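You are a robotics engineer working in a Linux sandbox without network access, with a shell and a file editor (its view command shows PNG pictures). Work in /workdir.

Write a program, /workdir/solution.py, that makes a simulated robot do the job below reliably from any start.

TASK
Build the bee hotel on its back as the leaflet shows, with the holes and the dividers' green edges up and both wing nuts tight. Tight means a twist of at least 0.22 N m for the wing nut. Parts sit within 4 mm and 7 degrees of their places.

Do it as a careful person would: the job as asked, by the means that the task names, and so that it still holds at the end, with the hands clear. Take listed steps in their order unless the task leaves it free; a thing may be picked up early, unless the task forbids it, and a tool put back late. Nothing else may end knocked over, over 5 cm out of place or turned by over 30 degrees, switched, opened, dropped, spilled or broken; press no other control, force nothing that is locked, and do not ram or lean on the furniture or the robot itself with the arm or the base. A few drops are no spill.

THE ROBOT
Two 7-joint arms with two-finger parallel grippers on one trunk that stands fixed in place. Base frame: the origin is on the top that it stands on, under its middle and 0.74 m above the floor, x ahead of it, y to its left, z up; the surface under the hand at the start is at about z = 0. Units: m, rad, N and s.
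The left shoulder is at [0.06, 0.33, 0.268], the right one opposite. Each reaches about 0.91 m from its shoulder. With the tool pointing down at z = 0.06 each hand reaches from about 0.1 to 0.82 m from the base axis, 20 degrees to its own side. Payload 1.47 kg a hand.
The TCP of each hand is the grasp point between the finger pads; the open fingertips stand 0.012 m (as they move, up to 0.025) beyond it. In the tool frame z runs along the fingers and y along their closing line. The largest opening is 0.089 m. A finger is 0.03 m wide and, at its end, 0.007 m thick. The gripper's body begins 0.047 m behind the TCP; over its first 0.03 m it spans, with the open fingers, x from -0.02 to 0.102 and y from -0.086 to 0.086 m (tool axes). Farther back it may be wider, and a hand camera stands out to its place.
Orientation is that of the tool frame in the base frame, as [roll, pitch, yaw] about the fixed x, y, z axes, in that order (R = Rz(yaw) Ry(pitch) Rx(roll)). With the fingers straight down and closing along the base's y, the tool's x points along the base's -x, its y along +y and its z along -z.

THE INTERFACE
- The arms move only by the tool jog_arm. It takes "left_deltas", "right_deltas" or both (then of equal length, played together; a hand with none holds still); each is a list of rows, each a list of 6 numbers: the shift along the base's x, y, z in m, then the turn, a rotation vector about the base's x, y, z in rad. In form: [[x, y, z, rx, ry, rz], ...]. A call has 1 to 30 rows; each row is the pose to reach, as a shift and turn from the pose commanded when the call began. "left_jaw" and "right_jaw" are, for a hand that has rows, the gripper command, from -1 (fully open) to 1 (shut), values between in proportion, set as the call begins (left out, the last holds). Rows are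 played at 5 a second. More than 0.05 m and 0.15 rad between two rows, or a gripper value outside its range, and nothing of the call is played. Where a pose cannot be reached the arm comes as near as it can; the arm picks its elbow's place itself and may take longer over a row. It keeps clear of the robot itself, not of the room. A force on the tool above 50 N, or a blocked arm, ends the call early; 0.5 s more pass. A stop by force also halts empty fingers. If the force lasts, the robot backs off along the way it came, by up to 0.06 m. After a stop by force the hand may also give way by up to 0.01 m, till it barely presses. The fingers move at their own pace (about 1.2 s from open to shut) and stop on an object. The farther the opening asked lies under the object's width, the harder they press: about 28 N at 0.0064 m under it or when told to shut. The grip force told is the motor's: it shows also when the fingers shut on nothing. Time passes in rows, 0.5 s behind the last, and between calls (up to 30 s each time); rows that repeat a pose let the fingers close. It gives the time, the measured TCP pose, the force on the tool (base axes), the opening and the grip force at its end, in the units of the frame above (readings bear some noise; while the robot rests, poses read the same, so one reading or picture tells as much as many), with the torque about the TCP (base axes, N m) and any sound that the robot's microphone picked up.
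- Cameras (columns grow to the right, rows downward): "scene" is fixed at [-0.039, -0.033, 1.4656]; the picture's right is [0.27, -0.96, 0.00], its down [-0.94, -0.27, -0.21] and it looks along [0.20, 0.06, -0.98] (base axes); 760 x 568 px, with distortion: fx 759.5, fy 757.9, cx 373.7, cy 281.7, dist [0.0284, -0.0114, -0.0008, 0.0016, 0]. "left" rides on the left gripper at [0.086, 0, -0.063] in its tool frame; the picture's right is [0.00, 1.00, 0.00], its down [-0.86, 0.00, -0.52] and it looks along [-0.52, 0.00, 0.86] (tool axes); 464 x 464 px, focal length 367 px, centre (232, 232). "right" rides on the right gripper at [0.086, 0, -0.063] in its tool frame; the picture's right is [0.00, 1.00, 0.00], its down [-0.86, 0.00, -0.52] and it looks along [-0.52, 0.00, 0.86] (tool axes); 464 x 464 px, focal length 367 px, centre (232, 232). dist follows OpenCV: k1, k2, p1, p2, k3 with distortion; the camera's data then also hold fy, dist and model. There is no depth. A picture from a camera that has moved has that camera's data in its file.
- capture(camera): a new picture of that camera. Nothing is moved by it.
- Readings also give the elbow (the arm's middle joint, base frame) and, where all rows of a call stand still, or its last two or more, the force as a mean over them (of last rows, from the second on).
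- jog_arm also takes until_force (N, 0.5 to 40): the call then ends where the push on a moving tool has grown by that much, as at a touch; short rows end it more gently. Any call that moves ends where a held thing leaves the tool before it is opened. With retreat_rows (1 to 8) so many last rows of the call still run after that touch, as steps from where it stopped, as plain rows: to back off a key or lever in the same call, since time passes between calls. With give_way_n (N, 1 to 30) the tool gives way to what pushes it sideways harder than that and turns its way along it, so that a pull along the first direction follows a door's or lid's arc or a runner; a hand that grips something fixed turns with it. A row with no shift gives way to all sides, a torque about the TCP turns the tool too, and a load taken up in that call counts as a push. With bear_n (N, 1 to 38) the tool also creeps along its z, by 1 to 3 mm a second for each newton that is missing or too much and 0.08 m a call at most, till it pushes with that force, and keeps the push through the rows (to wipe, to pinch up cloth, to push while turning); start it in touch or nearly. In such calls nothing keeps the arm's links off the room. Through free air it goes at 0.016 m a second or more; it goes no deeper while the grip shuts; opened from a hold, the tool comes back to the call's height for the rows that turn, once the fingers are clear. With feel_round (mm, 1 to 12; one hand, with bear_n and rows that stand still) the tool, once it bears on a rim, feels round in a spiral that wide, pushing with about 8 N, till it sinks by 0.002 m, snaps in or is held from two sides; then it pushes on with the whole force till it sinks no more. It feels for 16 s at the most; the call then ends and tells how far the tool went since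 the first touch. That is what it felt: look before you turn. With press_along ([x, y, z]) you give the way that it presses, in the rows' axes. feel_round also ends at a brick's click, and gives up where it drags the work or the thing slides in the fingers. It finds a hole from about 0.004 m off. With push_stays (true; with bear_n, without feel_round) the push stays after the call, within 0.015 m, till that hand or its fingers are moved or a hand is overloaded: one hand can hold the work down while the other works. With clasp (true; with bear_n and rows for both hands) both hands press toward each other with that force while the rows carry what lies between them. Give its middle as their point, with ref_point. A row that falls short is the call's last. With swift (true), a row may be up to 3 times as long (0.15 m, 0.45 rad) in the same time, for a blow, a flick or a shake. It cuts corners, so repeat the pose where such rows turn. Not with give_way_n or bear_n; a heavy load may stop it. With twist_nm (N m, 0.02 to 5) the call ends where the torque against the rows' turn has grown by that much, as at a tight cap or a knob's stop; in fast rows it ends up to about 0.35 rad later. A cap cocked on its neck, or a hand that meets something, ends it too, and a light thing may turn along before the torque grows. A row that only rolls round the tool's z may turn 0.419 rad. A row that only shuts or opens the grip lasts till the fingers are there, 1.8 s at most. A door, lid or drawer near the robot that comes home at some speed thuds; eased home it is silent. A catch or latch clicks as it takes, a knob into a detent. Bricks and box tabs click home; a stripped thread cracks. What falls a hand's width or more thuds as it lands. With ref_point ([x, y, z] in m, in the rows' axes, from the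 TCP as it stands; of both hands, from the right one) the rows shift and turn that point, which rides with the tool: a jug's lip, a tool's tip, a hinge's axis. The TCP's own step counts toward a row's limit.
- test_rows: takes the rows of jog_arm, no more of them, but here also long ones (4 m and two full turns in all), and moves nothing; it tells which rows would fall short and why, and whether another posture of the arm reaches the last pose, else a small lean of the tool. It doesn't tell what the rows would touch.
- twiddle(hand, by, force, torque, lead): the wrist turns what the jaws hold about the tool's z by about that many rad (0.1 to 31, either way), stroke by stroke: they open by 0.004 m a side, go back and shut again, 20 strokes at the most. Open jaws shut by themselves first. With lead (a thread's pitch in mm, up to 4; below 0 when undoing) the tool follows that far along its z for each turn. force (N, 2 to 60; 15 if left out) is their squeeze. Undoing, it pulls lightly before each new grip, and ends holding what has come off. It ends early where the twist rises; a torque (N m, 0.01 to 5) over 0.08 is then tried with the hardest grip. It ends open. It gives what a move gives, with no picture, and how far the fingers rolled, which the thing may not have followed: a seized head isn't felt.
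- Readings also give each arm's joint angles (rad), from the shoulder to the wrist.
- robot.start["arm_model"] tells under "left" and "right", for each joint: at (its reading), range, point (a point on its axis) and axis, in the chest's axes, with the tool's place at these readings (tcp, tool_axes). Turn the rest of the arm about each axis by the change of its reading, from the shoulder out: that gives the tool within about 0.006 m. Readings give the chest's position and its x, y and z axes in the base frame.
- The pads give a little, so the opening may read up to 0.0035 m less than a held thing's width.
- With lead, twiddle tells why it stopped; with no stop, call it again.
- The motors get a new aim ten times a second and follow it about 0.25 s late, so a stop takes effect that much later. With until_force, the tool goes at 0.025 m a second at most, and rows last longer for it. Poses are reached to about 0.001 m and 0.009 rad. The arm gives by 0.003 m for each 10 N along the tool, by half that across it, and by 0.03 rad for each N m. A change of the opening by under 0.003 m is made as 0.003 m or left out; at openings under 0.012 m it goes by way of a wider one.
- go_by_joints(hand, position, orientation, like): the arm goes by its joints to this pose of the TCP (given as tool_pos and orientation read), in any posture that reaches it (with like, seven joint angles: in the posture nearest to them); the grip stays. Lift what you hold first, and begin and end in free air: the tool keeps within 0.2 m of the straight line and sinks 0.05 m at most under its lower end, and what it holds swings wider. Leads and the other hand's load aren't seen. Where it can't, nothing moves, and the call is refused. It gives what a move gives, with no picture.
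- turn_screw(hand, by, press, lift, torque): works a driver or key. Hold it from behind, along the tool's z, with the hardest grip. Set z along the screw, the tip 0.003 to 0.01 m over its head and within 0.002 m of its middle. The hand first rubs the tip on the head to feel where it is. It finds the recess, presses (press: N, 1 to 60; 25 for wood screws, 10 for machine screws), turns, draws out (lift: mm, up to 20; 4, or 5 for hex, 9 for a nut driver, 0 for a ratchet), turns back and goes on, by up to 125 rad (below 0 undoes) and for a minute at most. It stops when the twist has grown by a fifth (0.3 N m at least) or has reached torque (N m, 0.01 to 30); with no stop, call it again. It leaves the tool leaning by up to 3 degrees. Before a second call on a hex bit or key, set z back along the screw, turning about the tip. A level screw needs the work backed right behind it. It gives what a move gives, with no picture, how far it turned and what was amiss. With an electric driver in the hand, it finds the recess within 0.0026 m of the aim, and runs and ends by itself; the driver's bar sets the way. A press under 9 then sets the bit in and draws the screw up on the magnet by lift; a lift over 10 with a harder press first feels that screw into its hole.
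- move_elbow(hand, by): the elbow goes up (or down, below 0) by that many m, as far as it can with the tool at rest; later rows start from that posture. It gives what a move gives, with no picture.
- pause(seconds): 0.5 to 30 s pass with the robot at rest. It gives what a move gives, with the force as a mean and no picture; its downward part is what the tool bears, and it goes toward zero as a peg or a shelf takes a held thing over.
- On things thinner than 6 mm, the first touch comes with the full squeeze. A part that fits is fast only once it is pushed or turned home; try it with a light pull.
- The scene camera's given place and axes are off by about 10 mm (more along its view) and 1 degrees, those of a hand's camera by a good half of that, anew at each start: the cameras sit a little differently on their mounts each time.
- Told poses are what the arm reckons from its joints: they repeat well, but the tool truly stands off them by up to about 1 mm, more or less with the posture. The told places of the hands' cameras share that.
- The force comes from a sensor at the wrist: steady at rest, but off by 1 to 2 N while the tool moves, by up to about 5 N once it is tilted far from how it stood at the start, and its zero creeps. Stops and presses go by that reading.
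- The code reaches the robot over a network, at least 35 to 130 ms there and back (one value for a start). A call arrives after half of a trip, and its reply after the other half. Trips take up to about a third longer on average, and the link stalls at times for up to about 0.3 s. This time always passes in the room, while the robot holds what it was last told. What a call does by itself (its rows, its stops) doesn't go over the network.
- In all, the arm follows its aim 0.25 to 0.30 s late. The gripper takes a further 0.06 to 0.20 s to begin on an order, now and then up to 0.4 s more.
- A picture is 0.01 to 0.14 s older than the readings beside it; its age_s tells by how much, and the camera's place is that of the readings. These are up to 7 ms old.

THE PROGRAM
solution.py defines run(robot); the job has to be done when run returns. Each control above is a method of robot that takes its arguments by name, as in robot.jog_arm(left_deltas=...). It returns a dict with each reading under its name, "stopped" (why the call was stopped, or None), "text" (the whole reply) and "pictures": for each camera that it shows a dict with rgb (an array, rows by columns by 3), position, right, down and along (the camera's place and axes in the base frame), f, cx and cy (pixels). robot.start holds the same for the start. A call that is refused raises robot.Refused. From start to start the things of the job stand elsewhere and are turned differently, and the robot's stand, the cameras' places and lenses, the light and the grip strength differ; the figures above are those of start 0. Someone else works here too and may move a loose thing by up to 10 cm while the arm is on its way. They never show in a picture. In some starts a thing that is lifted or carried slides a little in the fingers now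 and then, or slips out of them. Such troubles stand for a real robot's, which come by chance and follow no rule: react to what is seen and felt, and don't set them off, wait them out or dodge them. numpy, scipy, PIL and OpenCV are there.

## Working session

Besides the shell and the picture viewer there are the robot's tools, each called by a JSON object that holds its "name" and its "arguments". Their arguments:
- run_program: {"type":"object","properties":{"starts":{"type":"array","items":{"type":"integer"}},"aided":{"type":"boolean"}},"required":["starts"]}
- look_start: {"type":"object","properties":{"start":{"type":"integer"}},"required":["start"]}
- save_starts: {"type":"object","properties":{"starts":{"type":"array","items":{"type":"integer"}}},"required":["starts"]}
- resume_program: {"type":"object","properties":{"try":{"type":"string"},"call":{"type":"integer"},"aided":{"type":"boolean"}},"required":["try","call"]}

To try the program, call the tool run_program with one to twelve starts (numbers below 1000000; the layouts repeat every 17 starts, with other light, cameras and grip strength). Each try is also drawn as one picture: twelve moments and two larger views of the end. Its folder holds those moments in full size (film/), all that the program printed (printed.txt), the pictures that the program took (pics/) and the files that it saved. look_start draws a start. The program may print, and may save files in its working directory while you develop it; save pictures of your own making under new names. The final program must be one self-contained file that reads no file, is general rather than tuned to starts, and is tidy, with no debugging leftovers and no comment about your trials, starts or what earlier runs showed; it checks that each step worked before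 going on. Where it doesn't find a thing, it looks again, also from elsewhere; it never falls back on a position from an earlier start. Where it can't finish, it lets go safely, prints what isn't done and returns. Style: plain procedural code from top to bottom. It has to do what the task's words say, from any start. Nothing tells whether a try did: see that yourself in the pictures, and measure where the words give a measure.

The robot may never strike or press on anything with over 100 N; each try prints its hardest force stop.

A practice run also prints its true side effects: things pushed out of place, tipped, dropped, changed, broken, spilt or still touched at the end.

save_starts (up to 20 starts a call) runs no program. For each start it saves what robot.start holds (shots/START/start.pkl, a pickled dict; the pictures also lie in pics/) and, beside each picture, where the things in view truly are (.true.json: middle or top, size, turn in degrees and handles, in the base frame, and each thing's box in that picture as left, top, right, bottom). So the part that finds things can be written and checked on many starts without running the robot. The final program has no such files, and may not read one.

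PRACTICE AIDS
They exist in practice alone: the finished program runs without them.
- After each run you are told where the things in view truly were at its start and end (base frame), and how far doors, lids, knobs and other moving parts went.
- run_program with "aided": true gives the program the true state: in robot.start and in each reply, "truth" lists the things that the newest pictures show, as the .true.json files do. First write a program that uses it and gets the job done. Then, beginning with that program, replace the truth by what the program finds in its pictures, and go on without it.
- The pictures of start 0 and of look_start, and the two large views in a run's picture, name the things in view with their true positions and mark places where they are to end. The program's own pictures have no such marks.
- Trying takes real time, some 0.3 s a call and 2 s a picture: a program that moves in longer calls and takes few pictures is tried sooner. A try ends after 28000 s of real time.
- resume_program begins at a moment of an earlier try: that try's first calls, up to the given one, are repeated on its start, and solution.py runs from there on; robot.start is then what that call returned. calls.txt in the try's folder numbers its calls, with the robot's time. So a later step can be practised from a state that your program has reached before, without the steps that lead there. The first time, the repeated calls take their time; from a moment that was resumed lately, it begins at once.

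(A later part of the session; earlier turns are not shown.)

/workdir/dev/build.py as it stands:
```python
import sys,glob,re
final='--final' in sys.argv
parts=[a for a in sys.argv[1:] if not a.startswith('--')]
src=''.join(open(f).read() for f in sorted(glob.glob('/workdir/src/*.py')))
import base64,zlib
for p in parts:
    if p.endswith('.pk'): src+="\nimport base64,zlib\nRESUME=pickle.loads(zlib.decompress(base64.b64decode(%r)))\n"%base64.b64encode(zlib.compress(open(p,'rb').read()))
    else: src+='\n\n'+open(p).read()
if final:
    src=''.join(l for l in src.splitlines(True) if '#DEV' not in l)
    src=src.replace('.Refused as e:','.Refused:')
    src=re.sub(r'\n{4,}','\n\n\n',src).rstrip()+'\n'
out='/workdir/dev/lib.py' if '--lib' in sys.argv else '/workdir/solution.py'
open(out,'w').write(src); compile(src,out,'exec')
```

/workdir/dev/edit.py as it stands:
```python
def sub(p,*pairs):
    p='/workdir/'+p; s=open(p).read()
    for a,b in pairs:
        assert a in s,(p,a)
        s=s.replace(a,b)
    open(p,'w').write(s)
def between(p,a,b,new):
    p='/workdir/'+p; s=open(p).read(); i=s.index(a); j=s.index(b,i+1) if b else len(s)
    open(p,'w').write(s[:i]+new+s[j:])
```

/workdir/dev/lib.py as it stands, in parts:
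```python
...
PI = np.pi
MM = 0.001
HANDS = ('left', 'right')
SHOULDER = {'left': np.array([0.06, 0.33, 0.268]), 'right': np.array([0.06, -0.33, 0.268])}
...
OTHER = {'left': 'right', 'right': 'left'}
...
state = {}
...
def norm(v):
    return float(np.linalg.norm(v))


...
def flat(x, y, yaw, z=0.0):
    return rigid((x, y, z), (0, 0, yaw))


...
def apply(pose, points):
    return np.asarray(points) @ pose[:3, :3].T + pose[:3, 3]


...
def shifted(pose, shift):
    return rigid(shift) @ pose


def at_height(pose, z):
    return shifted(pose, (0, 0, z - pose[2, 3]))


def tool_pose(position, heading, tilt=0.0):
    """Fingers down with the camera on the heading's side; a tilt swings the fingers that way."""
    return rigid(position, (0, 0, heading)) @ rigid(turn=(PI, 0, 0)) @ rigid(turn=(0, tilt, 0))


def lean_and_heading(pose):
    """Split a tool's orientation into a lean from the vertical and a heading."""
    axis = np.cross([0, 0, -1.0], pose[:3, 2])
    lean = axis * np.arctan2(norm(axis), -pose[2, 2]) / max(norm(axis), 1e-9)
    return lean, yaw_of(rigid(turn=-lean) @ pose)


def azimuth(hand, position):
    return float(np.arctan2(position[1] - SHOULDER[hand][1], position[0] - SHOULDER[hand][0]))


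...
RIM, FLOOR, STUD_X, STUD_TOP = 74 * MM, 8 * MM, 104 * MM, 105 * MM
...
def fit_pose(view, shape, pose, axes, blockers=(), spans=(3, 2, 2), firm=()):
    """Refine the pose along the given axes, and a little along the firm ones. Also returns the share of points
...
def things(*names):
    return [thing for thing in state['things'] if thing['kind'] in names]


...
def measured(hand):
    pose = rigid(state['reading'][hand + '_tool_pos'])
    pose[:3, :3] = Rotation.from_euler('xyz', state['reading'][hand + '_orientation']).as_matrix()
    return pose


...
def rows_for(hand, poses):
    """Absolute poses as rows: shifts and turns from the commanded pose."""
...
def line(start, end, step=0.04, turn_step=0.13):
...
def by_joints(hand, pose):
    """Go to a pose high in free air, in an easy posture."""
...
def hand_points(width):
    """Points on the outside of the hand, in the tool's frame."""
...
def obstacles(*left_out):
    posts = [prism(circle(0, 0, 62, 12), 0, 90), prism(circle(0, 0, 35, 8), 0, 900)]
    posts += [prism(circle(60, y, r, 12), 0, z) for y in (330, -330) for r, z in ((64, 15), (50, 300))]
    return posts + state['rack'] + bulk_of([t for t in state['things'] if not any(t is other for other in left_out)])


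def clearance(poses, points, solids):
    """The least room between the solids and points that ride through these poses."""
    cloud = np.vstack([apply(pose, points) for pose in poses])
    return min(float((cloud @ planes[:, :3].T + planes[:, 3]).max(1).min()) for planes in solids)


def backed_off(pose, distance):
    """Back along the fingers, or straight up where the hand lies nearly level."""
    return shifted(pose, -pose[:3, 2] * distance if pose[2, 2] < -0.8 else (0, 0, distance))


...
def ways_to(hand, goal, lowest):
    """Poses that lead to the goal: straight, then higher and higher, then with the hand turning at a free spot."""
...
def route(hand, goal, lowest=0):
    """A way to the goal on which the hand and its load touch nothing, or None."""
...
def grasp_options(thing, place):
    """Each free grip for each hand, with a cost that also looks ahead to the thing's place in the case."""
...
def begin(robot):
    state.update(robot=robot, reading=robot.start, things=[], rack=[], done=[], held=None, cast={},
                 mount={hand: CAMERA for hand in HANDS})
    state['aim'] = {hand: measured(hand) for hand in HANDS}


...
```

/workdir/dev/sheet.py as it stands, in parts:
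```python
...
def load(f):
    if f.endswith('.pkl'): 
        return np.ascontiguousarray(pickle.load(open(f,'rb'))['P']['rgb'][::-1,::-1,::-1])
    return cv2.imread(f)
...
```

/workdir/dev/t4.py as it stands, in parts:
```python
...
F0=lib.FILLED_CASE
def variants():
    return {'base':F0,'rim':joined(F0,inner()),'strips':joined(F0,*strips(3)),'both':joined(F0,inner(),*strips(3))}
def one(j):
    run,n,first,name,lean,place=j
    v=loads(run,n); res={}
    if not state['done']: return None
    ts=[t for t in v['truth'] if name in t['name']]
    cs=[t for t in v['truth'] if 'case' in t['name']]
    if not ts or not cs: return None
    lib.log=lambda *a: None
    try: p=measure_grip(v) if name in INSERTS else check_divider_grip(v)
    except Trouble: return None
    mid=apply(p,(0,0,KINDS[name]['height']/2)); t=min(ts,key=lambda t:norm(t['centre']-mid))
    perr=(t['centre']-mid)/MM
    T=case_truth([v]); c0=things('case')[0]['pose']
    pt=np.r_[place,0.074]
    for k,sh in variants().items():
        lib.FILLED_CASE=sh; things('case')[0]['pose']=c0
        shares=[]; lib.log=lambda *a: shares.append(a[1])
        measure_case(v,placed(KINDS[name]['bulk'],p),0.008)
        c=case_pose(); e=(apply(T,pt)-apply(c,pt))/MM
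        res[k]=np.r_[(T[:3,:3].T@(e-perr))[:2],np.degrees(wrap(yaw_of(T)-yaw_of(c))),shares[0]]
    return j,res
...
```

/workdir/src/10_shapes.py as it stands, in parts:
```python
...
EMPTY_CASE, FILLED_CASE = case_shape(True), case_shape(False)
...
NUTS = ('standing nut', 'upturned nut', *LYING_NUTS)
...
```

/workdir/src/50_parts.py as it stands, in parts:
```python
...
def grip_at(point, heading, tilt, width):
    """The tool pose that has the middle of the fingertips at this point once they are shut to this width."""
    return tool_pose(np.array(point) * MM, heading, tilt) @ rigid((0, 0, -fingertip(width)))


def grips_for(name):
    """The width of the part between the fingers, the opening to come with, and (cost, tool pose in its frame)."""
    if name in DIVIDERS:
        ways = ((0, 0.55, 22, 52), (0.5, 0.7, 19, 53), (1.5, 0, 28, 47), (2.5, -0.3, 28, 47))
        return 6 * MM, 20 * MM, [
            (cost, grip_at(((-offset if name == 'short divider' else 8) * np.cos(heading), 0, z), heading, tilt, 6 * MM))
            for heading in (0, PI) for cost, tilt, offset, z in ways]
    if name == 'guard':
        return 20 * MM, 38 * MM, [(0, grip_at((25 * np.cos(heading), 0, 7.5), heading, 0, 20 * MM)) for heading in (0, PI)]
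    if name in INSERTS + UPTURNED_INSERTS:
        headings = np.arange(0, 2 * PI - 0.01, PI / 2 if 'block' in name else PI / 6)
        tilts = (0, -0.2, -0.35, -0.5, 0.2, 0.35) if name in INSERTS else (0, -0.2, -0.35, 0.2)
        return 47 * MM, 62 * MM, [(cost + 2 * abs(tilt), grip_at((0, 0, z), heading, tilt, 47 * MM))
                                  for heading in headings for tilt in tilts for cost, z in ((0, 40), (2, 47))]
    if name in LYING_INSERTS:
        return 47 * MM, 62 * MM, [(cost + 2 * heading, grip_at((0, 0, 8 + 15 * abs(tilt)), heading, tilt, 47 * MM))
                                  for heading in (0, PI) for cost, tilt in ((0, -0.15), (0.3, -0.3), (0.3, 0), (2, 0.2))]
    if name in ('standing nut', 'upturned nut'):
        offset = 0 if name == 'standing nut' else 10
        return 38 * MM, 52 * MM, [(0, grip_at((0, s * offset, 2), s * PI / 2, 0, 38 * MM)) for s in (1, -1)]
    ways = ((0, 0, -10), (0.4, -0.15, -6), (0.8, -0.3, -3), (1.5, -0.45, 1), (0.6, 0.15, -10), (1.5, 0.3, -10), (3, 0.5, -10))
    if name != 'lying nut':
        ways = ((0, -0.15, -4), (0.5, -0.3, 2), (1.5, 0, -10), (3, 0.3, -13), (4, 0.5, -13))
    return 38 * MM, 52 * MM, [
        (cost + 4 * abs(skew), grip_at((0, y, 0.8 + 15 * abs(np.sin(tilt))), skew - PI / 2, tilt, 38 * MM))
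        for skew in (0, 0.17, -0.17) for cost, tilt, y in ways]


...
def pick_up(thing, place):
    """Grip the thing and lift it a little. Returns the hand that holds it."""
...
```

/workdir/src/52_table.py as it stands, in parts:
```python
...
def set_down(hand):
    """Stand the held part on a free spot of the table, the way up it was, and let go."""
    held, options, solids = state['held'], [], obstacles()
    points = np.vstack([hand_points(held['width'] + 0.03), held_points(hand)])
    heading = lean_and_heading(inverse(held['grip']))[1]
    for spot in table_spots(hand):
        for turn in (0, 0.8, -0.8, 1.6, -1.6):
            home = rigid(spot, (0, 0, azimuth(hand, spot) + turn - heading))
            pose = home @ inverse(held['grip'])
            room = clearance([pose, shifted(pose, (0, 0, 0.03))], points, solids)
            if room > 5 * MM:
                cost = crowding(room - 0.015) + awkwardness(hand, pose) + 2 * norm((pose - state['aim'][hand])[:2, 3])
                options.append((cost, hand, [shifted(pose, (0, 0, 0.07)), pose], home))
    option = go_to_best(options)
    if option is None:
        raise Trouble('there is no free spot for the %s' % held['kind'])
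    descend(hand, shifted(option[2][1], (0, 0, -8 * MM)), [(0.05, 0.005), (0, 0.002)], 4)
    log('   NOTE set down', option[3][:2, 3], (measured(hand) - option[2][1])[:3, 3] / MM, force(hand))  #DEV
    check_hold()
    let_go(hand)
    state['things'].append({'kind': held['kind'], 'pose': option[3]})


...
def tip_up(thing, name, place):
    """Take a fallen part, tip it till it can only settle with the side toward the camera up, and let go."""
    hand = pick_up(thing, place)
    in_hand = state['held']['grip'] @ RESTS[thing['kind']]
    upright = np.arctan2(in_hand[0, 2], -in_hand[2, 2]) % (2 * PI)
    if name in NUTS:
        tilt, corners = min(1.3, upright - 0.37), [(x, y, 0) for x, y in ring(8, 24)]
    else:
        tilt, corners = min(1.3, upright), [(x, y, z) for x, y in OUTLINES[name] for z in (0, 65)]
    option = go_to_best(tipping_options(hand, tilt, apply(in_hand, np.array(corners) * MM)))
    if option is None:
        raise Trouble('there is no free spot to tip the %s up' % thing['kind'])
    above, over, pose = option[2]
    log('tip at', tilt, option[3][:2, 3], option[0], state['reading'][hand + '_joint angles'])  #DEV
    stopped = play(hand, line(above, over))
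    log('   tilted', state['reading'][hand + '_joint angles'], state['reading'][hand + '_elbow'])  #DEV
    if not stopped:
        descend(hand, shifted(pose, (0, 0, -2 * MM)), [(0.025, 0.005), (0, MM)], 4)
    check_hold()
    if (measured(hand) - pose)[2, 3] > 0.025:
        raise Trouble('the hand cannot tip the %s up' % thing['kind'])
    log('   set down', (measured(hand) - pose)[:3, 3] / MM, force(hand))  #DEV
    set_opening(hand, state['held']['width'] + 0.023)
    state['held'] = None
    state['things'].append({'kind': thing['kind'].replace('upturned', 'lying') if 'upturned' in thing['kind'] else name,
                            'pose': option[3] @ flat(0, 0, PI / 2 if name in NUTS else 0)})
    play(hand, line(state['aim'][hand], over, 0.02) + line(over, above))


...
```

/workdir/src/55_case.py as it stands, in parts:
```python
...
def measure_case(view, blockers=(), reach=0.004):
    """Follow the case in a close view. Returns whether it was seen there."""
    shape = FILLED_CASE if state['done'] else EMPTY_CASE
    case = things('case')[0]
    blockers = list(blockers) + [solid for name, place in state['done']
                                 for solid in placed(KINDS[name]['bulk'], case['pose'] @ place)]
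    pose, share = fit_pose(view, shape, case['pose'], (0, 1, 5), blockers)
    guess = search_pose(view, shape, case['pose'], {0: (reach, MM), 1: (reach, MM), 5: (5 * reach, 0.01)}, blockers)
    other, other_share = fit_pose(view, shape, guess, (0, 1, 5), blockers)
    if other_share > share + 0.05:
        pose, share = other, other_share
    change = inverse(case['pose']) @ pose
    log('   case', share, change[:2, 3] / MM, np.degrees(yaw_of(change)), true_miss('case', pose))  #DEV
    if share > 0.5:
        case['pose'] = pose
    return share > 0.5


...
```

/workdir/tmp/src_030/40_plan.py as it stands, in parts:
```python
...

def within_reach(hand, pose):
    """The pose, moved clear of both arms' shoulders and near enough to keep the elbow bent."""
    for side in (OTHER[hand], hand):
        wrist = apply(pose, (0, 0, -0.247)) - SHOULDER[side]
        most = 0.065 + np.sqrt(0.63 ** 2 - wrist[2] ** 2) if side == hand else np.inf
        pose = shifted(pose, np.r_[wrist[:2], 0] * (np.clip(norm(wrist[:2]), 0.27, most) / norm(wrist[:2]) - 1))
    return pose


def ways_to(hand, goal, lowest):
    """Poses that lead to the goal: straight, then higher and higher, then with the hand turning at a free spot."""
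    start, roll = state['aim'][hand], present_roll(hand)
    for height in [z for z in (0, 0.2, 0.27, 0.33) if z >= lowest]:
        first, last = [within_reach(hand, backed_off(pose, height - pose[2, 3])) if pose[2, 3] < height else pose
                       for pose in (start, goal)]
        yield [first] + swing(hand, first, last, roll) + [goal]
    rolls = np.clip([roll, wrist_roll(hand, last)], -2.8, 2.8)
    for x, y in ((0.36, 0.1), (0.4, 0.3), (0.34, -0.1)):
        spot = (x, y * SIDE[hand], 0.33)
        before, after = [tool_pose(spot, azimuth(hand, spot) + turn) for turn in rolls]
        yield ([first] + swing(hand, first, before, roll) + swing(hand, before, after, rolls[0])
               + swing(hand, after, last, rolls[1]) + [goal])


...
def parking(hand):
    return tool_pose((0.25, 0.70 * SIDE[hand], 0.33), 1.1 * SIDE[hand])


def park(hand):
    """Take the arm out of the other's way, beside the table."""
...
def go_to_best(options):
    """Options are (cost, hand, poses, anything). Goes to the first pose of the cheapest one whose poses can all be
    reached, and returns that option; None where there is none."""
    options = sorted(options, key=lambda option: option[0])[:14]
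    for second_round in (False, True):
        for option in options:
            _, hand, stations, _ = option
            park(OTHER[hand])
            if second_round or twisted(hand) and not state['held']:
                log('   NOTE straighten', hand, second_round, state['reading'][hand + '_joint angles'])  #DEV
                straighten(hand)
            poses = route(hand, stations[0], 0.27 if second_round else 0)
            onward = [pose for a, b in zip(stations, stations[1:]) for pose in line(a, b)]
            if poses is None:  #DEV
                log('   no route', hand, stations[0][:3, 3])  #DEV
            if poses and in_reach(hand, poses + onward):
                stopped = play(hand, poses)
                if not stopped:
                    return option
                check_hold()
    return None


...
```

```bash
cd /workdir/dev && cat > e.py <<'E'
from edit import *
sub('src/55_case.py',('''        pose, share = other, other_share
    change''','''        pose, share = other, other_share
    if all(name != 'guard' for name, _ in state['done']):
        pose, share = fit_pose(view, EMPTY_CASE, pose, (0, 1, 2, 5), blockers, (4, 3, 2, 2))
        pose = at_height(pose, 0)
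    change'''),
('''    """Follow the case in a close view. Returns whether it was seen there."""''','''    """Follow the case in a close view. Returns whether it was seen there.
    While its inside shows, its height is fitted too, which keeps an error in the camera's height out of its place."""'''))
E
python3 e.py && cd .. && python3 dev/build.py --lib && cd dev && sed -i "s/^def variants():/def variants():\n    return {'new':F0}/; s/if not state\['done'\]: return None/if not state['done'] or (lean==0.5 and name in INSERTS): return None/" t4.py && python3 t4.py; grep -n "test:\|TROUBLE\|pick.*nut\|no route" ../runs/033_start42/log.txt | tail -50 | cut -c1-220
```

```text
block new 108 mean [0.15 0.06 0.04 0.83] sd [0.62 0.57 0.26 0.07] max [1.77 1.37 0.58] >1.2: 9 minshare 0.67
cane bundle new 92 mean [-0.02  0.21  0.08  0.82] sd [0.61 0.58 0.28 0.06] max [1.21 1.36 0.59] >1.2: 7 minshare 0.65
log new 88 mean [0.1  0.03 0.03 0.82] sd [0.57 0.49 0.29 0.05] max [1.47 1.24 0.69] >1.2: 4 minshare 0.64
short divider new 96 mean [ 0.13 -0.01 -0.06  0.91] sd [0.44 0.55 0.28 0.03] max [0.92 1.26 0.54] >1.2: 1 minshare 0.8
500:554 819s    no route right [0.0889 0.1864 0.1096]
501:555 819s    test: [0.117  0.1795 0.0271] (row 21: joint 2, 4 at its end (1 is at the shoulder); short by 0.016 m and 0.0 rad; another posture of the arm reaches the last p
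502:555 819s    no route left [0.0886 0.1755 0.1096]
503:556 819s    test: [0.1091 0.1784 0.0293] (row 28: the arm would meet the robot's body; short by 0.01 m and 0.0 rad; another posture of the arm reaches the last pose)
504:556 819s    no route left [0.0883 0.181  0.1096]
505:557 819s    test: [0.117  0.1807 0.0271] (row 20: joint 2, 4 at its end (1 is at the shoulder); short by 0.017 m and 0.0 rad; another posture of the arm reaches the last p
507:558 824s    no route right [0.1043 0.1805 0.1111]
509:558 824s    no route right [0.1044 0.1777 0.1111]
511:558 824s    no route right [0.0886 0.1755 0.1096]
513:558 824s    no route right [0.0883 0.181  0.1096]
515:558 824s    no route right [0.1046 0.1832 0.1111]
517:559 824s    test: [0.1091 0.1784 0.0293] (row 20: the arm would meet the other arm; short by 0.028 m and 0.087 rad; another posture of the arm reaches the last pose)
519:560 824s    test: [0.109  0.1804 0.0293] (row 20: the arm would meet the other arm; short by 0.031 m and 0.087 rad; no clear posture reaches the last pose from here; it do
521:563 830s    no route left [0.1043 0.1805 0.1111]
523:566 835s    no route right [0.0889 0.1864 0.1096]
525:569 841s    no route left [0.1044 0.1777 0.1111]
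527:569 841s    no route left [0.0886 0.1755 0.1096]
529:570 841s    test: [0.1091 0.1784 0.0293] (row 18: the arm would meet the robot's body; short by 0.01 m and 0.0 rad; another posture of the arm reaches the last pose)
531:570 841s    no route left [0.0883 0.181  0.1096]
533:570 841s    no route left [0.1046 0.1832 0.1111]
534:570 841s TROUBLE the lying nut cannot be reached
536:572 845s    no route right [0.1043 0.1805 0.1111]
537:572 845s    no route right [0.1044 0.1777 0.1111]
538:572 845s    no route right [0.0886 0.1755 0.1096]
539:572 845s    no route right [0.0883 0.181  0.1096]
540:572 845s    no route right [0.1046 0.1832 0.1111]
541:573 845s    test: [0.1091 0.1784 0.0293] (row 22: the arm would meet the other arm; short by 0.028 m and 0.087 rad; another posture of the arm reaches the last pose)
542:574 845s    test: [0.109  0.1804 0.0293] (row 23: the arm would meet the other arm; short by 0.071 m and 0.192 rad; no clear posture reaches the last pose from here; it do
543:575 845s    test: [0.117  0.1801 0.0271] (row 21: joint 2, 4 at its end (1 is at the shoulder); short by 0.03 m and 0.0 rad; another posture of the arm reaches the last po
544:575 845s    no route right [0.0889 0.1864 0.1096]
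545:576 845s    test: [0.117  0.1795 0.0271] (row 21: joint 2, 4 at its end (1 is at the shoulder); short by 0.016 m and 0.0 rad; another posture of the arm reaches the last p
546:576 845s    no route left [0.0886 0.1755 0.1096]
547:577 845s    test: [0.1091 0.1784 0.0293] (row 28: the arm would meet the robot's body; short by 0.01 m and 0.0 rad; another posture of the arm reaches the last pose)
548:577 845s    no route left [0.0883 0.181  0.1096]
549:578 845s    test: [0.117  0.1807 0.0271] (row 20: joint 2, 4 at its end (1 is at the shoulder); short by 0.017 m and 0.0 rad; another posture of the arm reaches the last p
551:579 850s    no route right [0.1043 0.1805 0.1111]
553:579 850s    no route right [0.1044 0.1777 0.1111]
555:579 850s    no route right [0.0886 0.1755 0.1096]
557:579 850s    no route right [0.0883 0.181  0.1096]
559:579 850s    no route right [0.1046 0.1832 0.1111]
561:580 850s    test: [0.1091 0.1784 0.0293] (row 20: the arm would meet the other arm; short by 0.028 m and 0.087 rad; another posture of the arm reaches the last pose)
563:581 850s    test: [0.109  0.1804 0.0293] (row 20: the arm would meet the other arm; short by 0.031 m and 0.087 rad; no clear posture reaches the last pose from here; it do
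565:584 856s    no route left [0.1043 0.1805 0.1111]
567:587 862s    no route right [0.0889 0.1864 0.1096]
569:590 867s    no route left [0.1044 0.1777 0.1111]
571:590 867s    no route left [0.0886 0.1755 0.1096]
573:591 867s    test: [0.1091 0.1784 0.0293] (row 18: the arm would meet the robot's body; short by 0.01 m and 0.0 rad; another posture of the arm reaches the last pose)
575:591 867s    no route left [0.0883 0.181  0.1096]
577:591 867s    no route left [0.1046 0.1832 0.1111]
578:591 867s TROUBLE the lying nut cannot be reached
```

```bash
cd /workdir && grep -n "stock" runs/033_start42/log.txt | cut -c1-600; grep -n "nut" runs/033_start42/log.txt | grep -v "seen" | head -30 | cut -c1-200; grep -n "stock" runs/031_start8/log.txt runs/031_start25/log.txt | cut -c1-600;  grep -h "pick.*nut" runs/031_start8/log.txt runs/031_start25/log.txt; ls runs/033_start42 | head -20; ls shots | head -40
```

```text
42:62 82s stock [('case', [0.302, 0.143]), ('leaflet', [0.489, 0.073]), ('long divider', [0.269, 0.4]), ('guard', [0.506, 0.517]), ('block', [0.35, -0.296]), ('cane bundle', [0.263, -0.169]), ('log', [0.374, -0.127]), ('log', [0.405, -0.048]), ('cane bundle', [0.187, -0.162]), ('short divider', [0.23, 0.4]), ('short divider', [0.193, 0.4]), ('block', [0.161, 0.115]), ('lying nut', [0.091, 0.105]), ('lying nut', [0.111, 0.181])]
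42:62 82s stock [('case', [0.302, 0.143]), ('leaflet', [0.489, 0.073]), ('long divider', [0.269, 0.4]), ('guard', [0.506, 0.517]), ('block', [0.35, -0.296]), ('cane bundle', [0.263, -0.169]), ('log', 
194:306 471s pick lying nut right cost 0.4539 at [0.0906 0.105 ] lean 0.0
215:310 475s TROUBLE the lying nut is not between the fingers
217:315 481s pick lying nut right cost 0.5481 at [0.0907 0.1047] lean 0.0
232:316 481s TROUBLE the lying nut is not where it was
234:321 489s pick nut on its left wing right cost 0.454 at [0.1598 0.1119] lean 0.15
250:329 498s TROUBLE the grip on the nut on its left wing is not as it should be
252:334 505s pick nut on its left wing right cost 0.9479 at [0.1598 0.1121] lean 0.15
261:336 507s TROUBLE the nut on its left wing does not stand as it did
263:341 514s pick nut on both wings right cost 0.4527 at [0.1614 0.1254] lean 0.15
279:358 544s pick standing nut right cost 0.196 at [ 0.48 -0.4 ] lean 0.0
285:369 560s nut on 0.104 cost -1.3716
358:486 733s TROUBLE the lying nut cannot be reached
402:507 760s TROUBLE the lying nut cannot be reached
446:528 788s TROUBLE the lying nut cannot be reached
490:549 815s TROUBLE the lying nut cannot be reached
534:570 841s TROUBLE the lying nut cannot be reached
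578:591 867s TROUBLE the lying nut cannot be reached
runs/031_start8/log.txt:43:62 82s stock [('case', [0.301, 0.142]), ('leaflet', [0.49, 0.07]), ('long divider', [0.27, 0.4]), ('guard', [0.508, 0.516]), ('cane bundle', [0.262, -0.17]), ('block', [0.35, -0.297]), ('log', [0.374, -0.129]), ('log', [0.406, -0.049]), ('cane bundle', [0.187, -0.163]), ('short divider', [0.232, 0.398]), ('short divider', [0.195, 0.4]), ('block', [0.162, 0.114]), ('lying nut', [0.09, 0.104]), ('lying nut', [0.112, 0.18])]
runs/031_start25/log.txt:36:62 81s stock [('case', [0.302, 0.143]), ('leaflet', [0.491, 0.074]), ('long divider', [0.269, 0.4]), ('guard', [0.507, 0.516]), ('block', [0.35, -0.297]), ('cane bundle', [0.263, -0.17]), ('log', [0.406, -0.049]), ('log', [0.375, -0.128]), ('cane bundle', [0.187, -0.163]), ('short divider', [0.231, 0.4]), ('short divider', [0.193, 0.4]), ('block', [0.162, 0.115]), ('lying nut', [0.091, 0.105]), ('lying nut', [0.111, 0.18])]
322 492s pick lying nut right cost 0.4478 at [0.0904 0.1037] lean 0.0
340 526s pick standing nut right cost 0.196 at [ 0.48 -0.4 ] lean 0.0
450 690s pick lying nut right cost 4.4377 at [0.1105 0.18  ] lean 0.5
482 721s pick standing nut right cost 0.1941 at [ 0.415  -0.4544] lean 0.0
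330 506s pick lying nut right cost 0.4494 at [0.0912 0.1048] lean 0.0
348 539s pick standing nut right cost 0.196 at [ 0.48 -0.4 ] lean 0.0
451 701s pick lying nut right cost 2.9407 at [0.1107 0.1805] lean 0.15
469 733s pick standing nut right cost 0.2874 at [ 0.48 -0.4 ] lean 0.0
calls.txt
film
film.png
log.txt
pics
printed.txt
solution.py
state062.pk
state086.pk
state113.pk
state140.pk
state162.pk
state187.pk
state209.pk
state231.pk
state253.pk
state275.pk
state300.pk
state310.pk
state316.pk
0
1
10
11
12
13
14
15
16
2
3
4
5
6
7
8
9
```

{"name": "look_start", "arguments": {"start": 42}}

```text
time: 0.0
left_tool_pos: [0.3152, 0.2314, 0.3752]
left_orientation: [-3.138, -0.002, -3.14]
left_contact_force: [0.0, 0.0, 0.0]
left_moment: [0.0, 0.0, 0.0]
left_width: 0.0887
left_grasp_force: 0.1
left_joint angles: [1.112, -0.784, -0.436, 2.185, -0.302, 1.684, -2.382]
left_elbow: [0.0029, 0.4951, 0.509]
right_tool_pos: [0.4592, -0.0588, 0.3564]
right_orientation: [-3.142, 0.0, -3.141]
right_contact_force: [0.0, 0.0, 0.0]
right_moment: [0.0, 0.0, 0.0]
right_width: 0.0887
right_grasp_force: 0.1
right_joint angles: [0.51, 0.019, 0.087, 1.651, -0.002, 1.471, -2.543]
right_elbow: [0.108, -0.2981, 0.5602]
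chest position: [-0.0001, -0.0, 0.2679]
chest axes: [[1.0, 0.0004, 0.0], [-0.0004, 1.0, 0.0], [0.0, 0.0, 1.0]]
pictures: runs/034_start42/pics/000_scene.png, runs/034_start42/pics/000_right.png, runs/034_start42/pics/000_left.png
```

View /workdir/runs/034_start42/pics/000_scene.png

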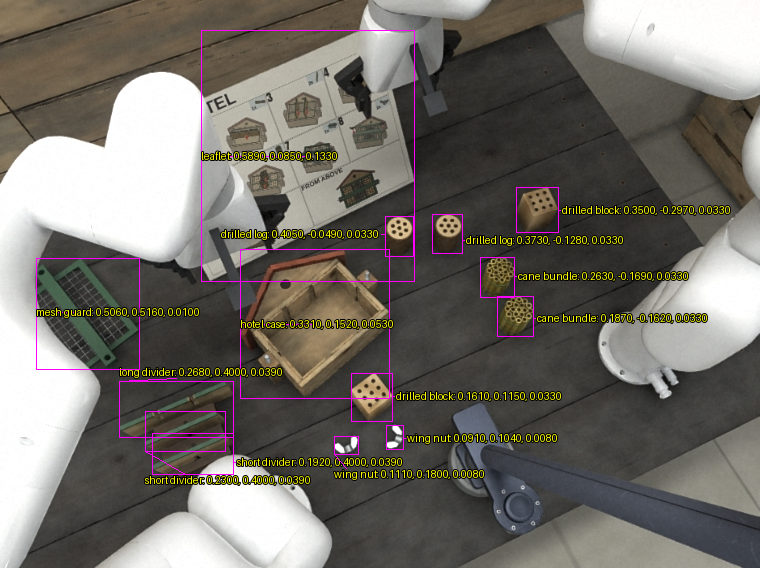

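```bash
cd /workdir && sed -n 194,263p runs/033_start42/log.txt | grep -v seen | cut -c1-200; sed -n 318,358p runs/033_start42/log.txt | cut -c1-260; ls runs/033_start42/*.pk; for i in $(seq 0 16); do python3 - <<E
import json
d=json.load(open('shots/$i/pics/000_scene.true.json'))
d=d if isinstance(d,list) else d.get('things',d)
print($i,[(round(t['centre'][0],2),round(t['centre'][1],2),round(t['yaw'])) for t in d if 'nut' in t['name']])
E
done
```

```text
306 471s pick lying nut right cost 0.4539 at [0.0906 0.105 ] lean 0.0
310 475s    near 0.032 0.0084 [-0.0824 -3.0525] -0.0017 TRUE [67.   4.2  0. ] yaw 37.7 tilt 90
310 475s TROUBLE the lying nut is not between the fingers
310 475s checkpoint 10
315 481s pick lying nut right cost 0.5481 at [0.0907 0.1047] lean 0.0
316 481s    NOTE not recognised, share there 0.0
316 481s TROUBLE the lying nut is not where it was
316 481s checkpoint 10
321 489s pick nut on its left wing right cost 0.454 at [0.1598 0.1119] lean 0.15
325 492s    near 0.032 1.0 [ 0.2305 -0.0515] 0.0079 TRUE [ 0.2 -1.1  0. ] yaw -1.6 tilt 90
327 495s    near 0 0.8143 [-0.0758 -0.4306] 0.0031 TRUE [ 0.1 -1.5  0. ] yaw -1.8 tilt 90
329 498s    width 0.0248 force [1.3 0.3 9.2]
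329 498s TROUBLE the grip on the nut on its left wing is not as it should be
329 498s checkpoint 10
334 505s pick nut on its left wing right cost 0.9479 at [0.1598 0.1121] lean 0.15
336 507s TROUBLE the nut on its left wing does not stand as it did
336 507s checkpoint 10
341 514s pick nut on both wings right cost 0.4527 at [0.1614 0.1254] lean 0.15
460 701s    test: [0.1135 0.179  0.0284] (row 7: the arm would meet the other arm; short by 0.023 m and 0.035 rad; no clear posture reaches the last pose from here; it doe
461 701s    test: [0.1134 0.1802 0.0284] (row 7: the arm would meet the other arm; short by 0.029 m and 0.035 rad; no clear posture reaches the last pose from here; it doe
462 701s    test: [0.117  0.1807 0.0271] (row 7: the arm would meet the other arm; short by 0.006 m and 0.0 rad; no clear posture reaches the last pose from here; it does 
463 701s    test: [0.1091 0.1784 0.0293] (row 7: the arm would meet the other arm; short by 0.026 m and 0.052 rad; another posture of the arm reaches the last pose)
464 701s    test: [0.109  0.1804 0.0293] (row 6: the arm would meet the other arm; short by 0.015 m and 0.017 rad; no clear posture reaches the last pose from here; it doe
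465 701s    test: [0.1136 0.1814 0.0284] (row 7: the arm would meet the other arm; short by 0.031 m and 0.035 rad; no clear posture reaches the last pose from here; it doe
469 709s    test: [0.117  0.1801 0.0271] (row 21: joint 2, 4 at its end (1 is at the shoulder); short by 0.03 m and 0.0 rad; another posture of the arm reaches the last po
470 709s    test: [0.117  0.1795 0.0271] (row 21: joint 2, 4 at its end (1 is at the shoulder); short by 0.017 m and 0.0 rad; another posture of the arm reaches the last p
471 709s    test: [0.1092 0.1823 0.0293] (row 22: the arm would meet the other arm; short by 0.035 m and 0.087 rad; no clear posture reaches the last pose from here; it do
471 709s    no route left [0.0886 0.1755 0.1096]
472 709s    test: [0.1091 0.1784 0.0293] (row 28: the arm would meet the robot's body; short by 0.009 m and 0.0 rad; another posture of the arm reaches the last pose)
472 709s    no route left [0.0883 0.181  0.1096]
472 709s    NOTE straighten right True [-0.499, -0.248, -0.52, 1.969, -0.127, 1.395, 0.106]
473 712s    no route right [0.1043 0.1805 0.1111]
473 712s    NOTE straighten right True [0.265, -0.625, 0.009, 2.215, 0.002, 1.552, 0.271]
473 712s    no route right [0.1044 0.1777 0.1111]
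473 712s    NOTE straighten right True [0.265, -0.625, 0.009, 2.215, 0.002, 1.552, 0.271]
473 712s    no route right [0.0886 0.1755 0.1096]
473 712s    NOTE straighten right True [0.265, -0.625, 0.009, 2.215, 0.002, 1.552, 0.271]
473 712s    no route right [0.0883 0.181  0.1096]
473 712s    NOTE straighten right True [0.265, -0.625, 0.009, 2.215, 0.002, 1.552, 0.271]
473 712s    no route right [0.1046 0.1832 0.1111]
473 712s    NOTE straighten right True [0.265, -0.625, 0.009, 2.215, 0.002, 1.552, 0.271]
474 712s    test: [0.1091 0.1784 0.0293] (row 20: the arm would meet the other arm; short by 0.02 m and 0.052 rad; another posture of the arm reaches the last pose)
474 712s    NOTE straighten right True [0.265, -0.625, 0.009, 2.215, 0.002, 1.552, 0.271]
475 712s    test: [0.109  0.1804 0.0293] (row 20: the arm would meet the other arm; short by 0.024 m and 0.07 rad; no clear posture reaches the last pose from here; it doe
475 712s    NOTE straighten right True [0.265, -0.625, 0.009, 2.215, 0.002, 1.552, 0.271]
475 712s    no route right [0.0889 0.1864 0.1096]
477 717s    NOTE straighten left True [-0.117, -0.344, -0.826, 1.97, -0.255, 1.412, 0.227]
478 720s    no route left [0.1043 0.1805 0.1111]
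478 720s    NOTE straighten left True [0.269, -0.625, 0.007, 2.217, 0.0, 1.552, 0.272]
478 720s    no route left [0.1044 0.1777 0.1111]
480 724s    NOTE straighten right True [-0.218, -0.314, -0.749, 1.974, -0.216, 1.401, 0.195]
482 726s    test: [0.1092 0.1823 0.0293] (row 20: the arm would meet the other arm; short by 0.038 m and 0.105 rad; no clear posture reaches the last pose from here; it do
484 731s    NOTE straighten left True [-0.216, -0.312, -0.752, 1.972, -0.213, 1.4, 0.194]
485 733s    no route left [0.0886 0.1755 0.1096]
485 733s    NOTE straighten left True [0.26, -0.623, 0.009, 2.215, 0.007, 1.55, 0.267]
486 733s    test: [0.1091 0.1784 0.0293] (row 18: the arm would meet the robot's body; short by 0.012 m and 0.0 rad; another posture of the arm reaches the last pose)
486 733s    NOTE straighten left True [0.26, -0.623, 0.009, 2.215, 0.007, 1.55, 0.267]
486 733s    no route left [0.0883 0.181  0.1096]
486 733s TROUBLE the lying nut cannot be reached
runs/033_start42/state062.pk
runs/033_start42/state086.pk
runs/033_start42/state113.pk
runs/033_start42/state140.pk
runs/033_start42/state162.pk
runs/033_start42/state187.pk
runs/033_start42/state209.pk
runs/033_start42/state231.pk
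runs/033_start42/state253.pk
runs/033_start42/state275.pk
runs/033_start42/state300.pk
runs/033_start42/state310.pk
runs/033_start42/state316.pk
runs/033_start42/state329.pk
runs/033_start42/state336.pk
runs/033_start42/state457.pk
runs/033_start42/state486.pk
runs/033_start42/state507.pk
runs/033_start42/state528.pk
runs/033_start42/state549.pk
runs/033_start42/state570.pk
runs/033_start42/state591.pk
0 [(0.22, -0.05, -136), (0.31, -0.36, 93)]
1 [(0.08, 0.19, -145), (0.16, 0.02, -158)]
2 [(0.27, -0.25, -88), (0.27, -0.35, -96)]
3 [(0.38, -0.34, -129), (0.17, 0.11, 109)]
4 [(0.26, -0.27, 48), (0.16, 0.04, -101)]
5 [(0.41, -0.3, -80), (0.23, -0.36, 43)]
6 [(0.51, -0.23, -119), (0.13, -0.12, -38)]
7 [(0.47, -0.04, 151), (0.28, -0.28, 167)]
8 [(0.11, 0.18, 88), (0.09, 0.1, 135)]
9 [(0.35, -0.18, 179), (0.46, -0.15, -176)]
10 [(0.25, -0.14, 123), (0.2, 0.09, 71)]
11 [(0.39, -0.03, 159), (0.19, 0.17, -36)]
12 [(0.13, -0.04, -19), (0.17, -0.22, -123)]
13 [(0.43, -0.26, 44), (0.16, -0.02, 41)]
14 [(0.34, -0.38, 132), (0.38, -0.48, -58)]
15 [(0.26, -0.18, -51), (0.11, 0.09, 160)]
16 [(0.46, -0.07, -19), (0.29, -0.3, 64)]
```

```bash
cd /workdir && cat > dev/parktest.py <<'E'
def run(robot):
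    begin(robot)
    state.update(RESUME); state['aim']={h:measured(h) for h in HANDS}; state.update(tried=[],mishaps=[])
    print('left joints', state['reading']['left_joint angles'], state['reading']['left_elbow'])
    by_joints('right', tool_pose((0.2,0.05,0.25),0))
    nut=things('lying nut')[0]
    def probe(tag):
        out=[]
        for y in (0.14,0.16,0.18,0.20,0.22):
            res=''
            for heading,tilt in ((0,0),(0,-0.3),(0,0.3),(0,0.5),(PI/2,0.3),(-PI/2,-0.3)):
                pose=tool_pose((0.111,y,0.028),heading,tilt)
                poses=line(state['aim']['right'],backed_off(pose,0.085),0.05,0.15)+line(backed_off(pose,0.085),pose)
                r=robot.test_rows(right_deltas=rows_for('right',poses))['text']
                res+='.' if 'fall short' not in r else ('A' if 'other arm' in r else 'x')
            out.append(res)
        print(tag, state['reading']['left_joint angles'], np.round(state['reading']['left_elbow'],2), ' '.join(out))
    probe('now')
    for pos in ((0.25,0.70),(0.3,0.82),(0.06,0.88),(0.5,0.68),(0.6,0.5),(-0.15,0.8)):
        az=azimuth('left',pos)
        if by_joints('left',tool_pose((*pos,0.36),az)): probe(str(pos))
        else: print(pos,'refused')
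E
python3 dev/build.py runs/033_start42/state457.pk dev/parktest.py
```

```text
(no output)
```

{"name": "resume_program", "arguments": {"try": "033_start42", "call": 457, "aided": true}}

```text
start 42: the program ran to its end; ended at 727 s after 217 calls; force stops 0; side effects: none; picture: runs/035_start42/film.png
truly, at the start (base frame, m): hotel case middle [0.331, 0.152, 0.053], turned -72.0 degrees; long divider middle [0.268, 0.4, 0.039], turned -90.0 degrees; short divider middle [0.192, 0.4, 0.039], turned -90.0 degrees; short divider middle [0.23, 0.4, 0.039], turned -90.0 degrees; drilled block middle [0.35, -0.297, 0.033], turned 173.0 degrees; drilled block middle [0.161, 0.115, 0.033], turned -77.0 degrees; drilled log middle [0.373, -0.128, 0.033], turned 3.0 degrees; drilled log middle [0.405, -0.049, 0.033], turned 105.0 degrees; cane bundle middle [0.263, -0.169, 0.033], turned -80.0 degrees; cane bundle middle [0.187, -0.162, 0.033], turned -120.0 degrees; mesh guard middle [0.506, 0.516, 0.01], turned -163.0 degrees; wing nut middle [0.111, 0.18, 0.008], turned 88.0 degrees; wing nut middle [0.091, 0.104, 0.008], turned 135.0 degrees; leaflet middle [0.589, 0.085, 0.133], turned -85.0 degrees
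truly, at the end (base frame, m): hotel case middle [0.333, 0.151, 0.053], turned -71.0 degrees; long divider middle [0.304, 0.142, 0.041], turned -71.0 degrees; short divider middle [0.294, 0.167, 0.041], turned -161.0 degrees; short divider middle [0.312, 0.115, 0.041], turned 19.0 degrees; drilled block middle [0.313, 0.204, 0.041], turned -72.0 degrees; drilled block middle [0.295, 0.081, 0.041], turned -161.0 degrees; drilled log middle [0.26, 0.186, 0.041], turned 45.0 degrees; drilled log middle [0.347, 0.099, 0.041], turned 104.0 degrees; cane bundle middle [0.331, 0.15, 0.041], turned -76.0 degrees; cane bundle middle [0.276, 0.133, 0.041], turned -131.0 degrees; mesh guard middle [0.302, 0.141, 0.086], turned 109.0 degrees; wing nut middle [0.111, 0.18, 0.008], turned 88.0 degrees; wing nut middle [0.336, 0.043, 0.106], turned 171.0 degrees; leaflet middle [0.589, 0.085, 0.133], turned -85.0 degrees
left joints [-0.117, -0.346, -0.826, 1.97, -0.255, 1.412, 0.227] [-0.0099, 0.361, 0.556]
now [-0.117, -0.346, -0.826, 1.97, -0.255, 1.412, 0.227] [-0.01  0.36  0.56] ...... A.A... A.AAA. AxAAA. AxAAAA
(0.25, 0.7) [-1.108, -0.208, 0.009, 1.883, 0.003, 1.466, -0.002] [0.06 0.32 0.57] ...... ...... A.Ax.. AxAA.. AAAAA.
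(0.3, 0.82) [-1.098, 0.264, -0.023, 1.332, 0.007, 1.552, -0.005] [0.12 0.44 0.54] ...... ...... ..Ax.. AAAA.. AAAAA.
(0.06, 0.88) [-1.536, 0.279, -0.047, 1.309, 0.012, 1.557, -0.012] [0.06 0.46 0.54] ...... ...... ..Ax.. AxAA.. xxAAA.
(0.5, 0.68) [-0.653, 0.33, -0.024, 1.237, 0.01, 1.576, -0.005] [0.17 0.42 0.53] ...... A..... A.xxA. AxAAA. AAAAA.
(0.6, 0.5) [-0.297, 0.342, -0.009, 1.22, 0.0, 1.578, 0.002] [0.2  0.37 0.53] ...... A.A... A.AAA. AxAAA. AAAAAA
(-0.15, 0.8) [-1.927, 0.141, -0.068, 1.492, 0.007, 1.513, -0.005] [0.02 0.42 0.55] ...... ...... ..Ax.. AxAA.. AxAAA.
```

```bash
cd /workdir/dev && cat > t9.py <<'E'
from tools import *
import lib
state.update(pickle.load(open('../runs/033_start42/state457.pk','rb'))); state['offline']=True
state['tried']=[]
ready=tool_pose((0.34,-0.25,0.36),0)
state['aim']['right']=ready
state['reading']={'right_width':0.0888,'right_joint angles':[0.265, -0.625, 0.009, 2.215, 0.002, 1.552, 0.271]}
nut=things('lying nut')[0]
opts=sorted(grasp_options(nut,flat(-STUD_X,0,0,STUD_TOP)),key=lambda o:o[0])
pts=hand_points(0.0888); S=obstacles()
for o in opts[:30]:
    l,h=lean_and_heading(o[2][1]); print(round(o[0],2),o[1],np.round(l,2),round(h,2),'hover room',round(clearance([o[2][0]],pts,S),3), o[1]=='right' and route('right',o[2][0],0.27) is not None)
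goal=opts[0][2][0]
for way in ways_to('right',goal,0.27):
    poses=[ready]
    for p in way: poses+=line(poses[-1],p,0.02)
    c=[(round(clearance([p],pts,[s]),3),i,k) for i,p in enumerate(poses) for k,s in enumerate(S)]
    m=min(c); print(m,len(poses),poses[m[1]][:3,3].round(3))
print([t['kind'] for t in state['things']], len(state['rack']))
E
python3 t9.py
```

```text
2.93 right [-0.   -0.15 -0.  ] -0.03 hover room 0.022 False
3.22 right [ 0.02 -0.15  0.  ] 0.14 hover room 0.027 False
3.87 right [ 0.04 -0.3   0.  ] 0.14 hover room 0.027 False
3.92 right [-0.01 -0.3  -0.  ] -0.03 hover room 0.017 False
4.0 right [-0.03 -0.15 -0.  ] -0.2 hover room 0.02 False
4.44 right [ 0.07 -0.5   0.  ] 0.14 hover room 0.027 True
4.8 right [-0.01 -0.5  -0.  ] -0.03 hover room 0.017 True
5.33 right [-0.06 -0.29 -0.  ] -0.2 hover room 0.009 False
6.01 left [-0.   -0.15 -0.  ] -0.03 hover room 0.022 False
6.23 left [ 0.02 -0.15  0.  ] 0.14 hover room 0.027 False
6.58 right [-0.1  -0.49 -0.  ] -0.2 hover room 0.006 True
6.81 left [ 0.04 -0.3   0.  ] 0.14 hover room 0.027 False
6.98 left [ 0.07 -0.5   0.  ] 0.14 hover room 0.027 False
7.08 left [-0.01 -0.3  -0.  ] -0.03 hover room 0.017 False
7.14 left [-0.03 -0.15 -0.  ] -0.2 hover room 0.02 False
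7.73 left [-0.01 -0.5  -0.  ] -0.03 hover room 0.017 False
8.73 left [-0.06 -0.29 -0.  ] -0.2 hover room 0.009 False
9.92 left [-0.1  -0.49 -0.  ] -0.2 hover room 0.006 False
(-0.028, 26, 1) 38 [0.067 0.061 0.268]
(-0.027, 26, 1) 41 [0.064 0.049 0.329]
(-0.028, 38, 1) 53 [0.068 0.054 0.328]
(-0.03, 49, 1) 64 [0.065 0.049 0.328]
(-0.029, 46, 1) 61 [0.069 0.065 0.328]
['case', 'leaflet', 'lying nut'] 3
```

```bash
cd /workdir/dev && cat > e.py <<'E'
from edit import *
between('src/40_plan.py','def within_reach','def ways_to','''def within_reach(hand, pose):
    """The pose, moved clear of the trunk and of both arms' shoulders and near enough to keep the elbow bent."""
    height = apply(pose, (0, 0, -0.247))[2] - SHOULDER[hand][2]
    for centre, least, most in ((SHOULDER[OTHER[hand]], 0.27, np.inf), (np.zeros(3), 0.17, np.inf),
                                (SHOULDER[hand], 0.27, 0.065 + np.sqrt(0.63 ** 2 - height ** 2))):
        wrist = (apply(pose, (0, 0, -0.247)) - centre) * (1, 1, 0)
        pose = shifted(pose, wrist * (np.clip(norm(wrist), least, most) / norm(wrist) - 1))
    return pose


''')
sub('src/40_plan.py',('''    options = sorted(options, key=lambda option: option[0])[:14]
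    for second_round in (False, True):
        for option in options:
            _, hand, stations, _ = option
            park(OTHER[hand])
''','''    options = sorted(options, key=lambda option: option[0])
    for second_round in (False, True):
        for option in options[:28 if second_round else 14]:
            _, hand, stations, _ = option
            park(OTHER[hand])
            if second_round and abs(state['reading'][OTHER[hand] + '_joint angles'][2]) > 0.3:
                by_joints(OTHER[hand], parking(OTHER[hand]))
'''))
sub('src/50_parts.py',('''    return 38 * MM, 52 * MM, [
        (cost + 4 * abs(skew), grip_at((0, y, 0.8 + 15 * abs(np.sin(tilt))), skew - PI / 2, tilt, 38 * MM))
        for skew in (0, 0.17, -0.17) for cost, tilt, y in ways]
''','''    from_behind = ((4, 0, -6), (4.5, 0.25, -6), (4.5, -0.25, -6))
    return 38 * MM, 52 * MM, [
        (cost + 4 * abs(skew), grip_at((0, y, 0.8 + 15 * abs(np.sin(tilt))), heading + skew, tilt, 38 * MM))
        for skew in (0, 0.17, -0.17) for heading, some in ((-PI / 2, ways), (PI / 2, from_behind)) for cost, tilt, y in some]
'''))
sub('src/52_table.py',('''and let go."""
    hand = pick_up(thing, place)''','''and let go.
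    A nut that could only be taken from behind is laid down where there is more room."""
    hand = pick_up(thing, place)'''),
('''    if name in NUTS:
        tilt, corners = min''','''    if name in NUTS and upright > PI + 0.5:
        return set_down(hand)
    if name in NUTS:
        tilt, corners = min'''))
E
python3 e.py && cd .. && python3 dev/build.py --lib && cd dev && python3 t9.py && cd .. && python3 dev/build.py runs/033_start42/state457.pk
```

```text
2.93 right [-0.   -0.15 -0.  ] -0.03 hover room 0.022 True
3.22 right [ 0.02 -0.15  0.  ] 0.14 hover room 0.027 True
3.87 right [ 0.04 -0.3   0.  ] 0.14 hover room 0.027 True
3.92 right [-0.01 -0.3  -0.  ] -0.03 hover room 0.017 False
4.0 right [-0.03 -0.15 -0.  ] -0.2 hover room 0.02 True
4.44 right [ 0.07 -0.5   0.  ] 0.14 hover room 0.027 True
4.8 right [-0.01 -0.5  -0.  ] -0.03 hover room 0.017 True
4.91 right [0.01 0.25 0.  ] 3.11 hover room 0.041 True
5.33 right [-0.06 -0.29 -0.  ] -0.2 hover room 0.009 False
5.54 right [0.05 0.25 0.  ] 2.94 hover room 0.037 True
5.82 right [-0.04  0.25  0.  ] -3.0 hover room 0.043 True
5.86 right [ 0. -0.  0.] 3.11 hover room 0.03 True
6.01 left [-0.   -0.15 -0.  ] -0.03 hover room 0.022 False
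6.23 left [ 0.02 -0.15  0.  ] 0.14 hover room 0.027 False
6.49 right [ 0. -0.  0.] 2.94 hover room 0.039 True
6.58 right [-0.1  -0.49 -0.  ] -0.2 hover room 0.006 True
6.6 right [0. 0. 0.] -3.0 hover room 0.029 True
6.81 left [ 0.04 -0.3   0.  ] 0.14 hover room 0.027 False
6.91 right [-0.01 -0.25 -0.  ] 3.11 hover room 0.017 False
6.98 left [ 0.07 -0.5   0.  ] 0.14 hover room 0.027 False
7.08 right [ 0.04 -0.25  0.  ] -3.0 hover room 0.026 True
7.08 left [-0.01 -0.3  -0.  ] -0.03 hover room 0.017 False
7.1 left [0.01 0.25 0.  ] 3.11 hover room 0.041 False
7.14 left [-0.03 -0.15 -0.  ] -0.2 hover room 0.02 False
7.73 left [-0.01 -0.5  -0.  ] -0.03 hover room 0.017 False
7.86 left [0.05 0.25 0.  ] 2.94 hover room 0.037 False
8.11 left [-0.04  0.25  0.  ] -3.0 hover room 0.043 False
8.11 right [-0.05 -0.25 -0.  ] 2.94 hover room 0.011 False
8.73 left [-0.06 -0.29 -0.  ] -0.2 hover room 0.009 False
8.84 left [ 0. -0.  0.] 3.11 hover room 0.03 False
(0.022, 34, 3) 35 [0.104 0.18  0.111]
(0.021, 21, 1) 39 [0.135 0.069 0.335]
(0.022, 51, 3) 52 [0.104 0.18  0.111]
(0.022, 59, 3) 60 [0.104 0.18  0.111]
(0.022, 55, 3) 56 [0.104 0.18  0.111]
['case', 'leaflet', 'lying nut'] 3
```

{"name": "resume_program", "arguments": {"try": "033_start42", "call": 457, "aided": true}}

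```text
start 42: the program ran to its end; ended at 992 s after 183 calls; force stops 0; side effects: none; picture: runs/036_start42/film.png
truly, at the start (base frame, m): hotel case middle [0.331, 0.152, 0.053], turned -72.0 degrees; long divider middle [0.268, 0.4, 0.039], turned -90.0 degrees; short divider middle [0.192, 0.4, 0.039], turned -90.0 degrees; short divider middle [0.23, 0.4, 0.039], turned -90.0 degrees; drilled block middle [0.35, -0.297, 0.033], turned 173.0 degrees; drilled block middle [0.161, 0.115, 0.033], turned -77.0 degrees; drilled log middle [0.373, -0.128, 0.033], turned 3.0 degrees; drilled log middle [0.405, -0.049, 0.033], turned 105.0 degrees; cane bundle middle [0.263, -0.169, 0.033], turned -80.0 degrees; cane bundle middle [0.187, -0.162, 0.033], turned -120.0 degrees; mesh guard middle [0.506, 0.516, 0.01], turned -163.0 degrees; wing nut middle [0.111, 0.18, 0.008], turned 88.0 degrees; wing nut middle [0.091, 0.104, 0.008], turned 135.0 degrees; leaflet middle [0.589, 0.085, 0.133], turned -85.0 degrees
truly, at the end (base frame, m): hotel case middle [0.333, 0.151, 0.053], turned -73.0 degrees; long divider middle [0.304, 0.142, 0.041], turned -73.0 degrees; short divider middle [0.295, 0.168, 0.041], turned -163.0 degrees; short divider middle [0.311, 0.115, 0.041], turned 17.0 degrees; drilled block middle [0.314, 0.204, 0.041], turned -73.0 degrees; drilled block middle [0.295, 0.081, 0.041], turned -162.0 degrees; drilled log middle [0.261, 0.187, 0.041], turned 44.0 degrees; drilled log middle [0.347, 0.098, 0.041], turned 103.0 degrees; cane bundle middle [0.332, 0.149, 0.041], turned -78.0 degrees; cane bundle middle [0.277, 0.133, 0.041], turned -132.0 degrees; mesh guard middle [0.302, 0.141, 0.086], turned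 107.0 degrees; wing nut middle [0.272, 0.241, 0.106], turned -163.0 degrees; wing nut middle [0.334, 0.043, 0.106], turned 170.0 degrees
```

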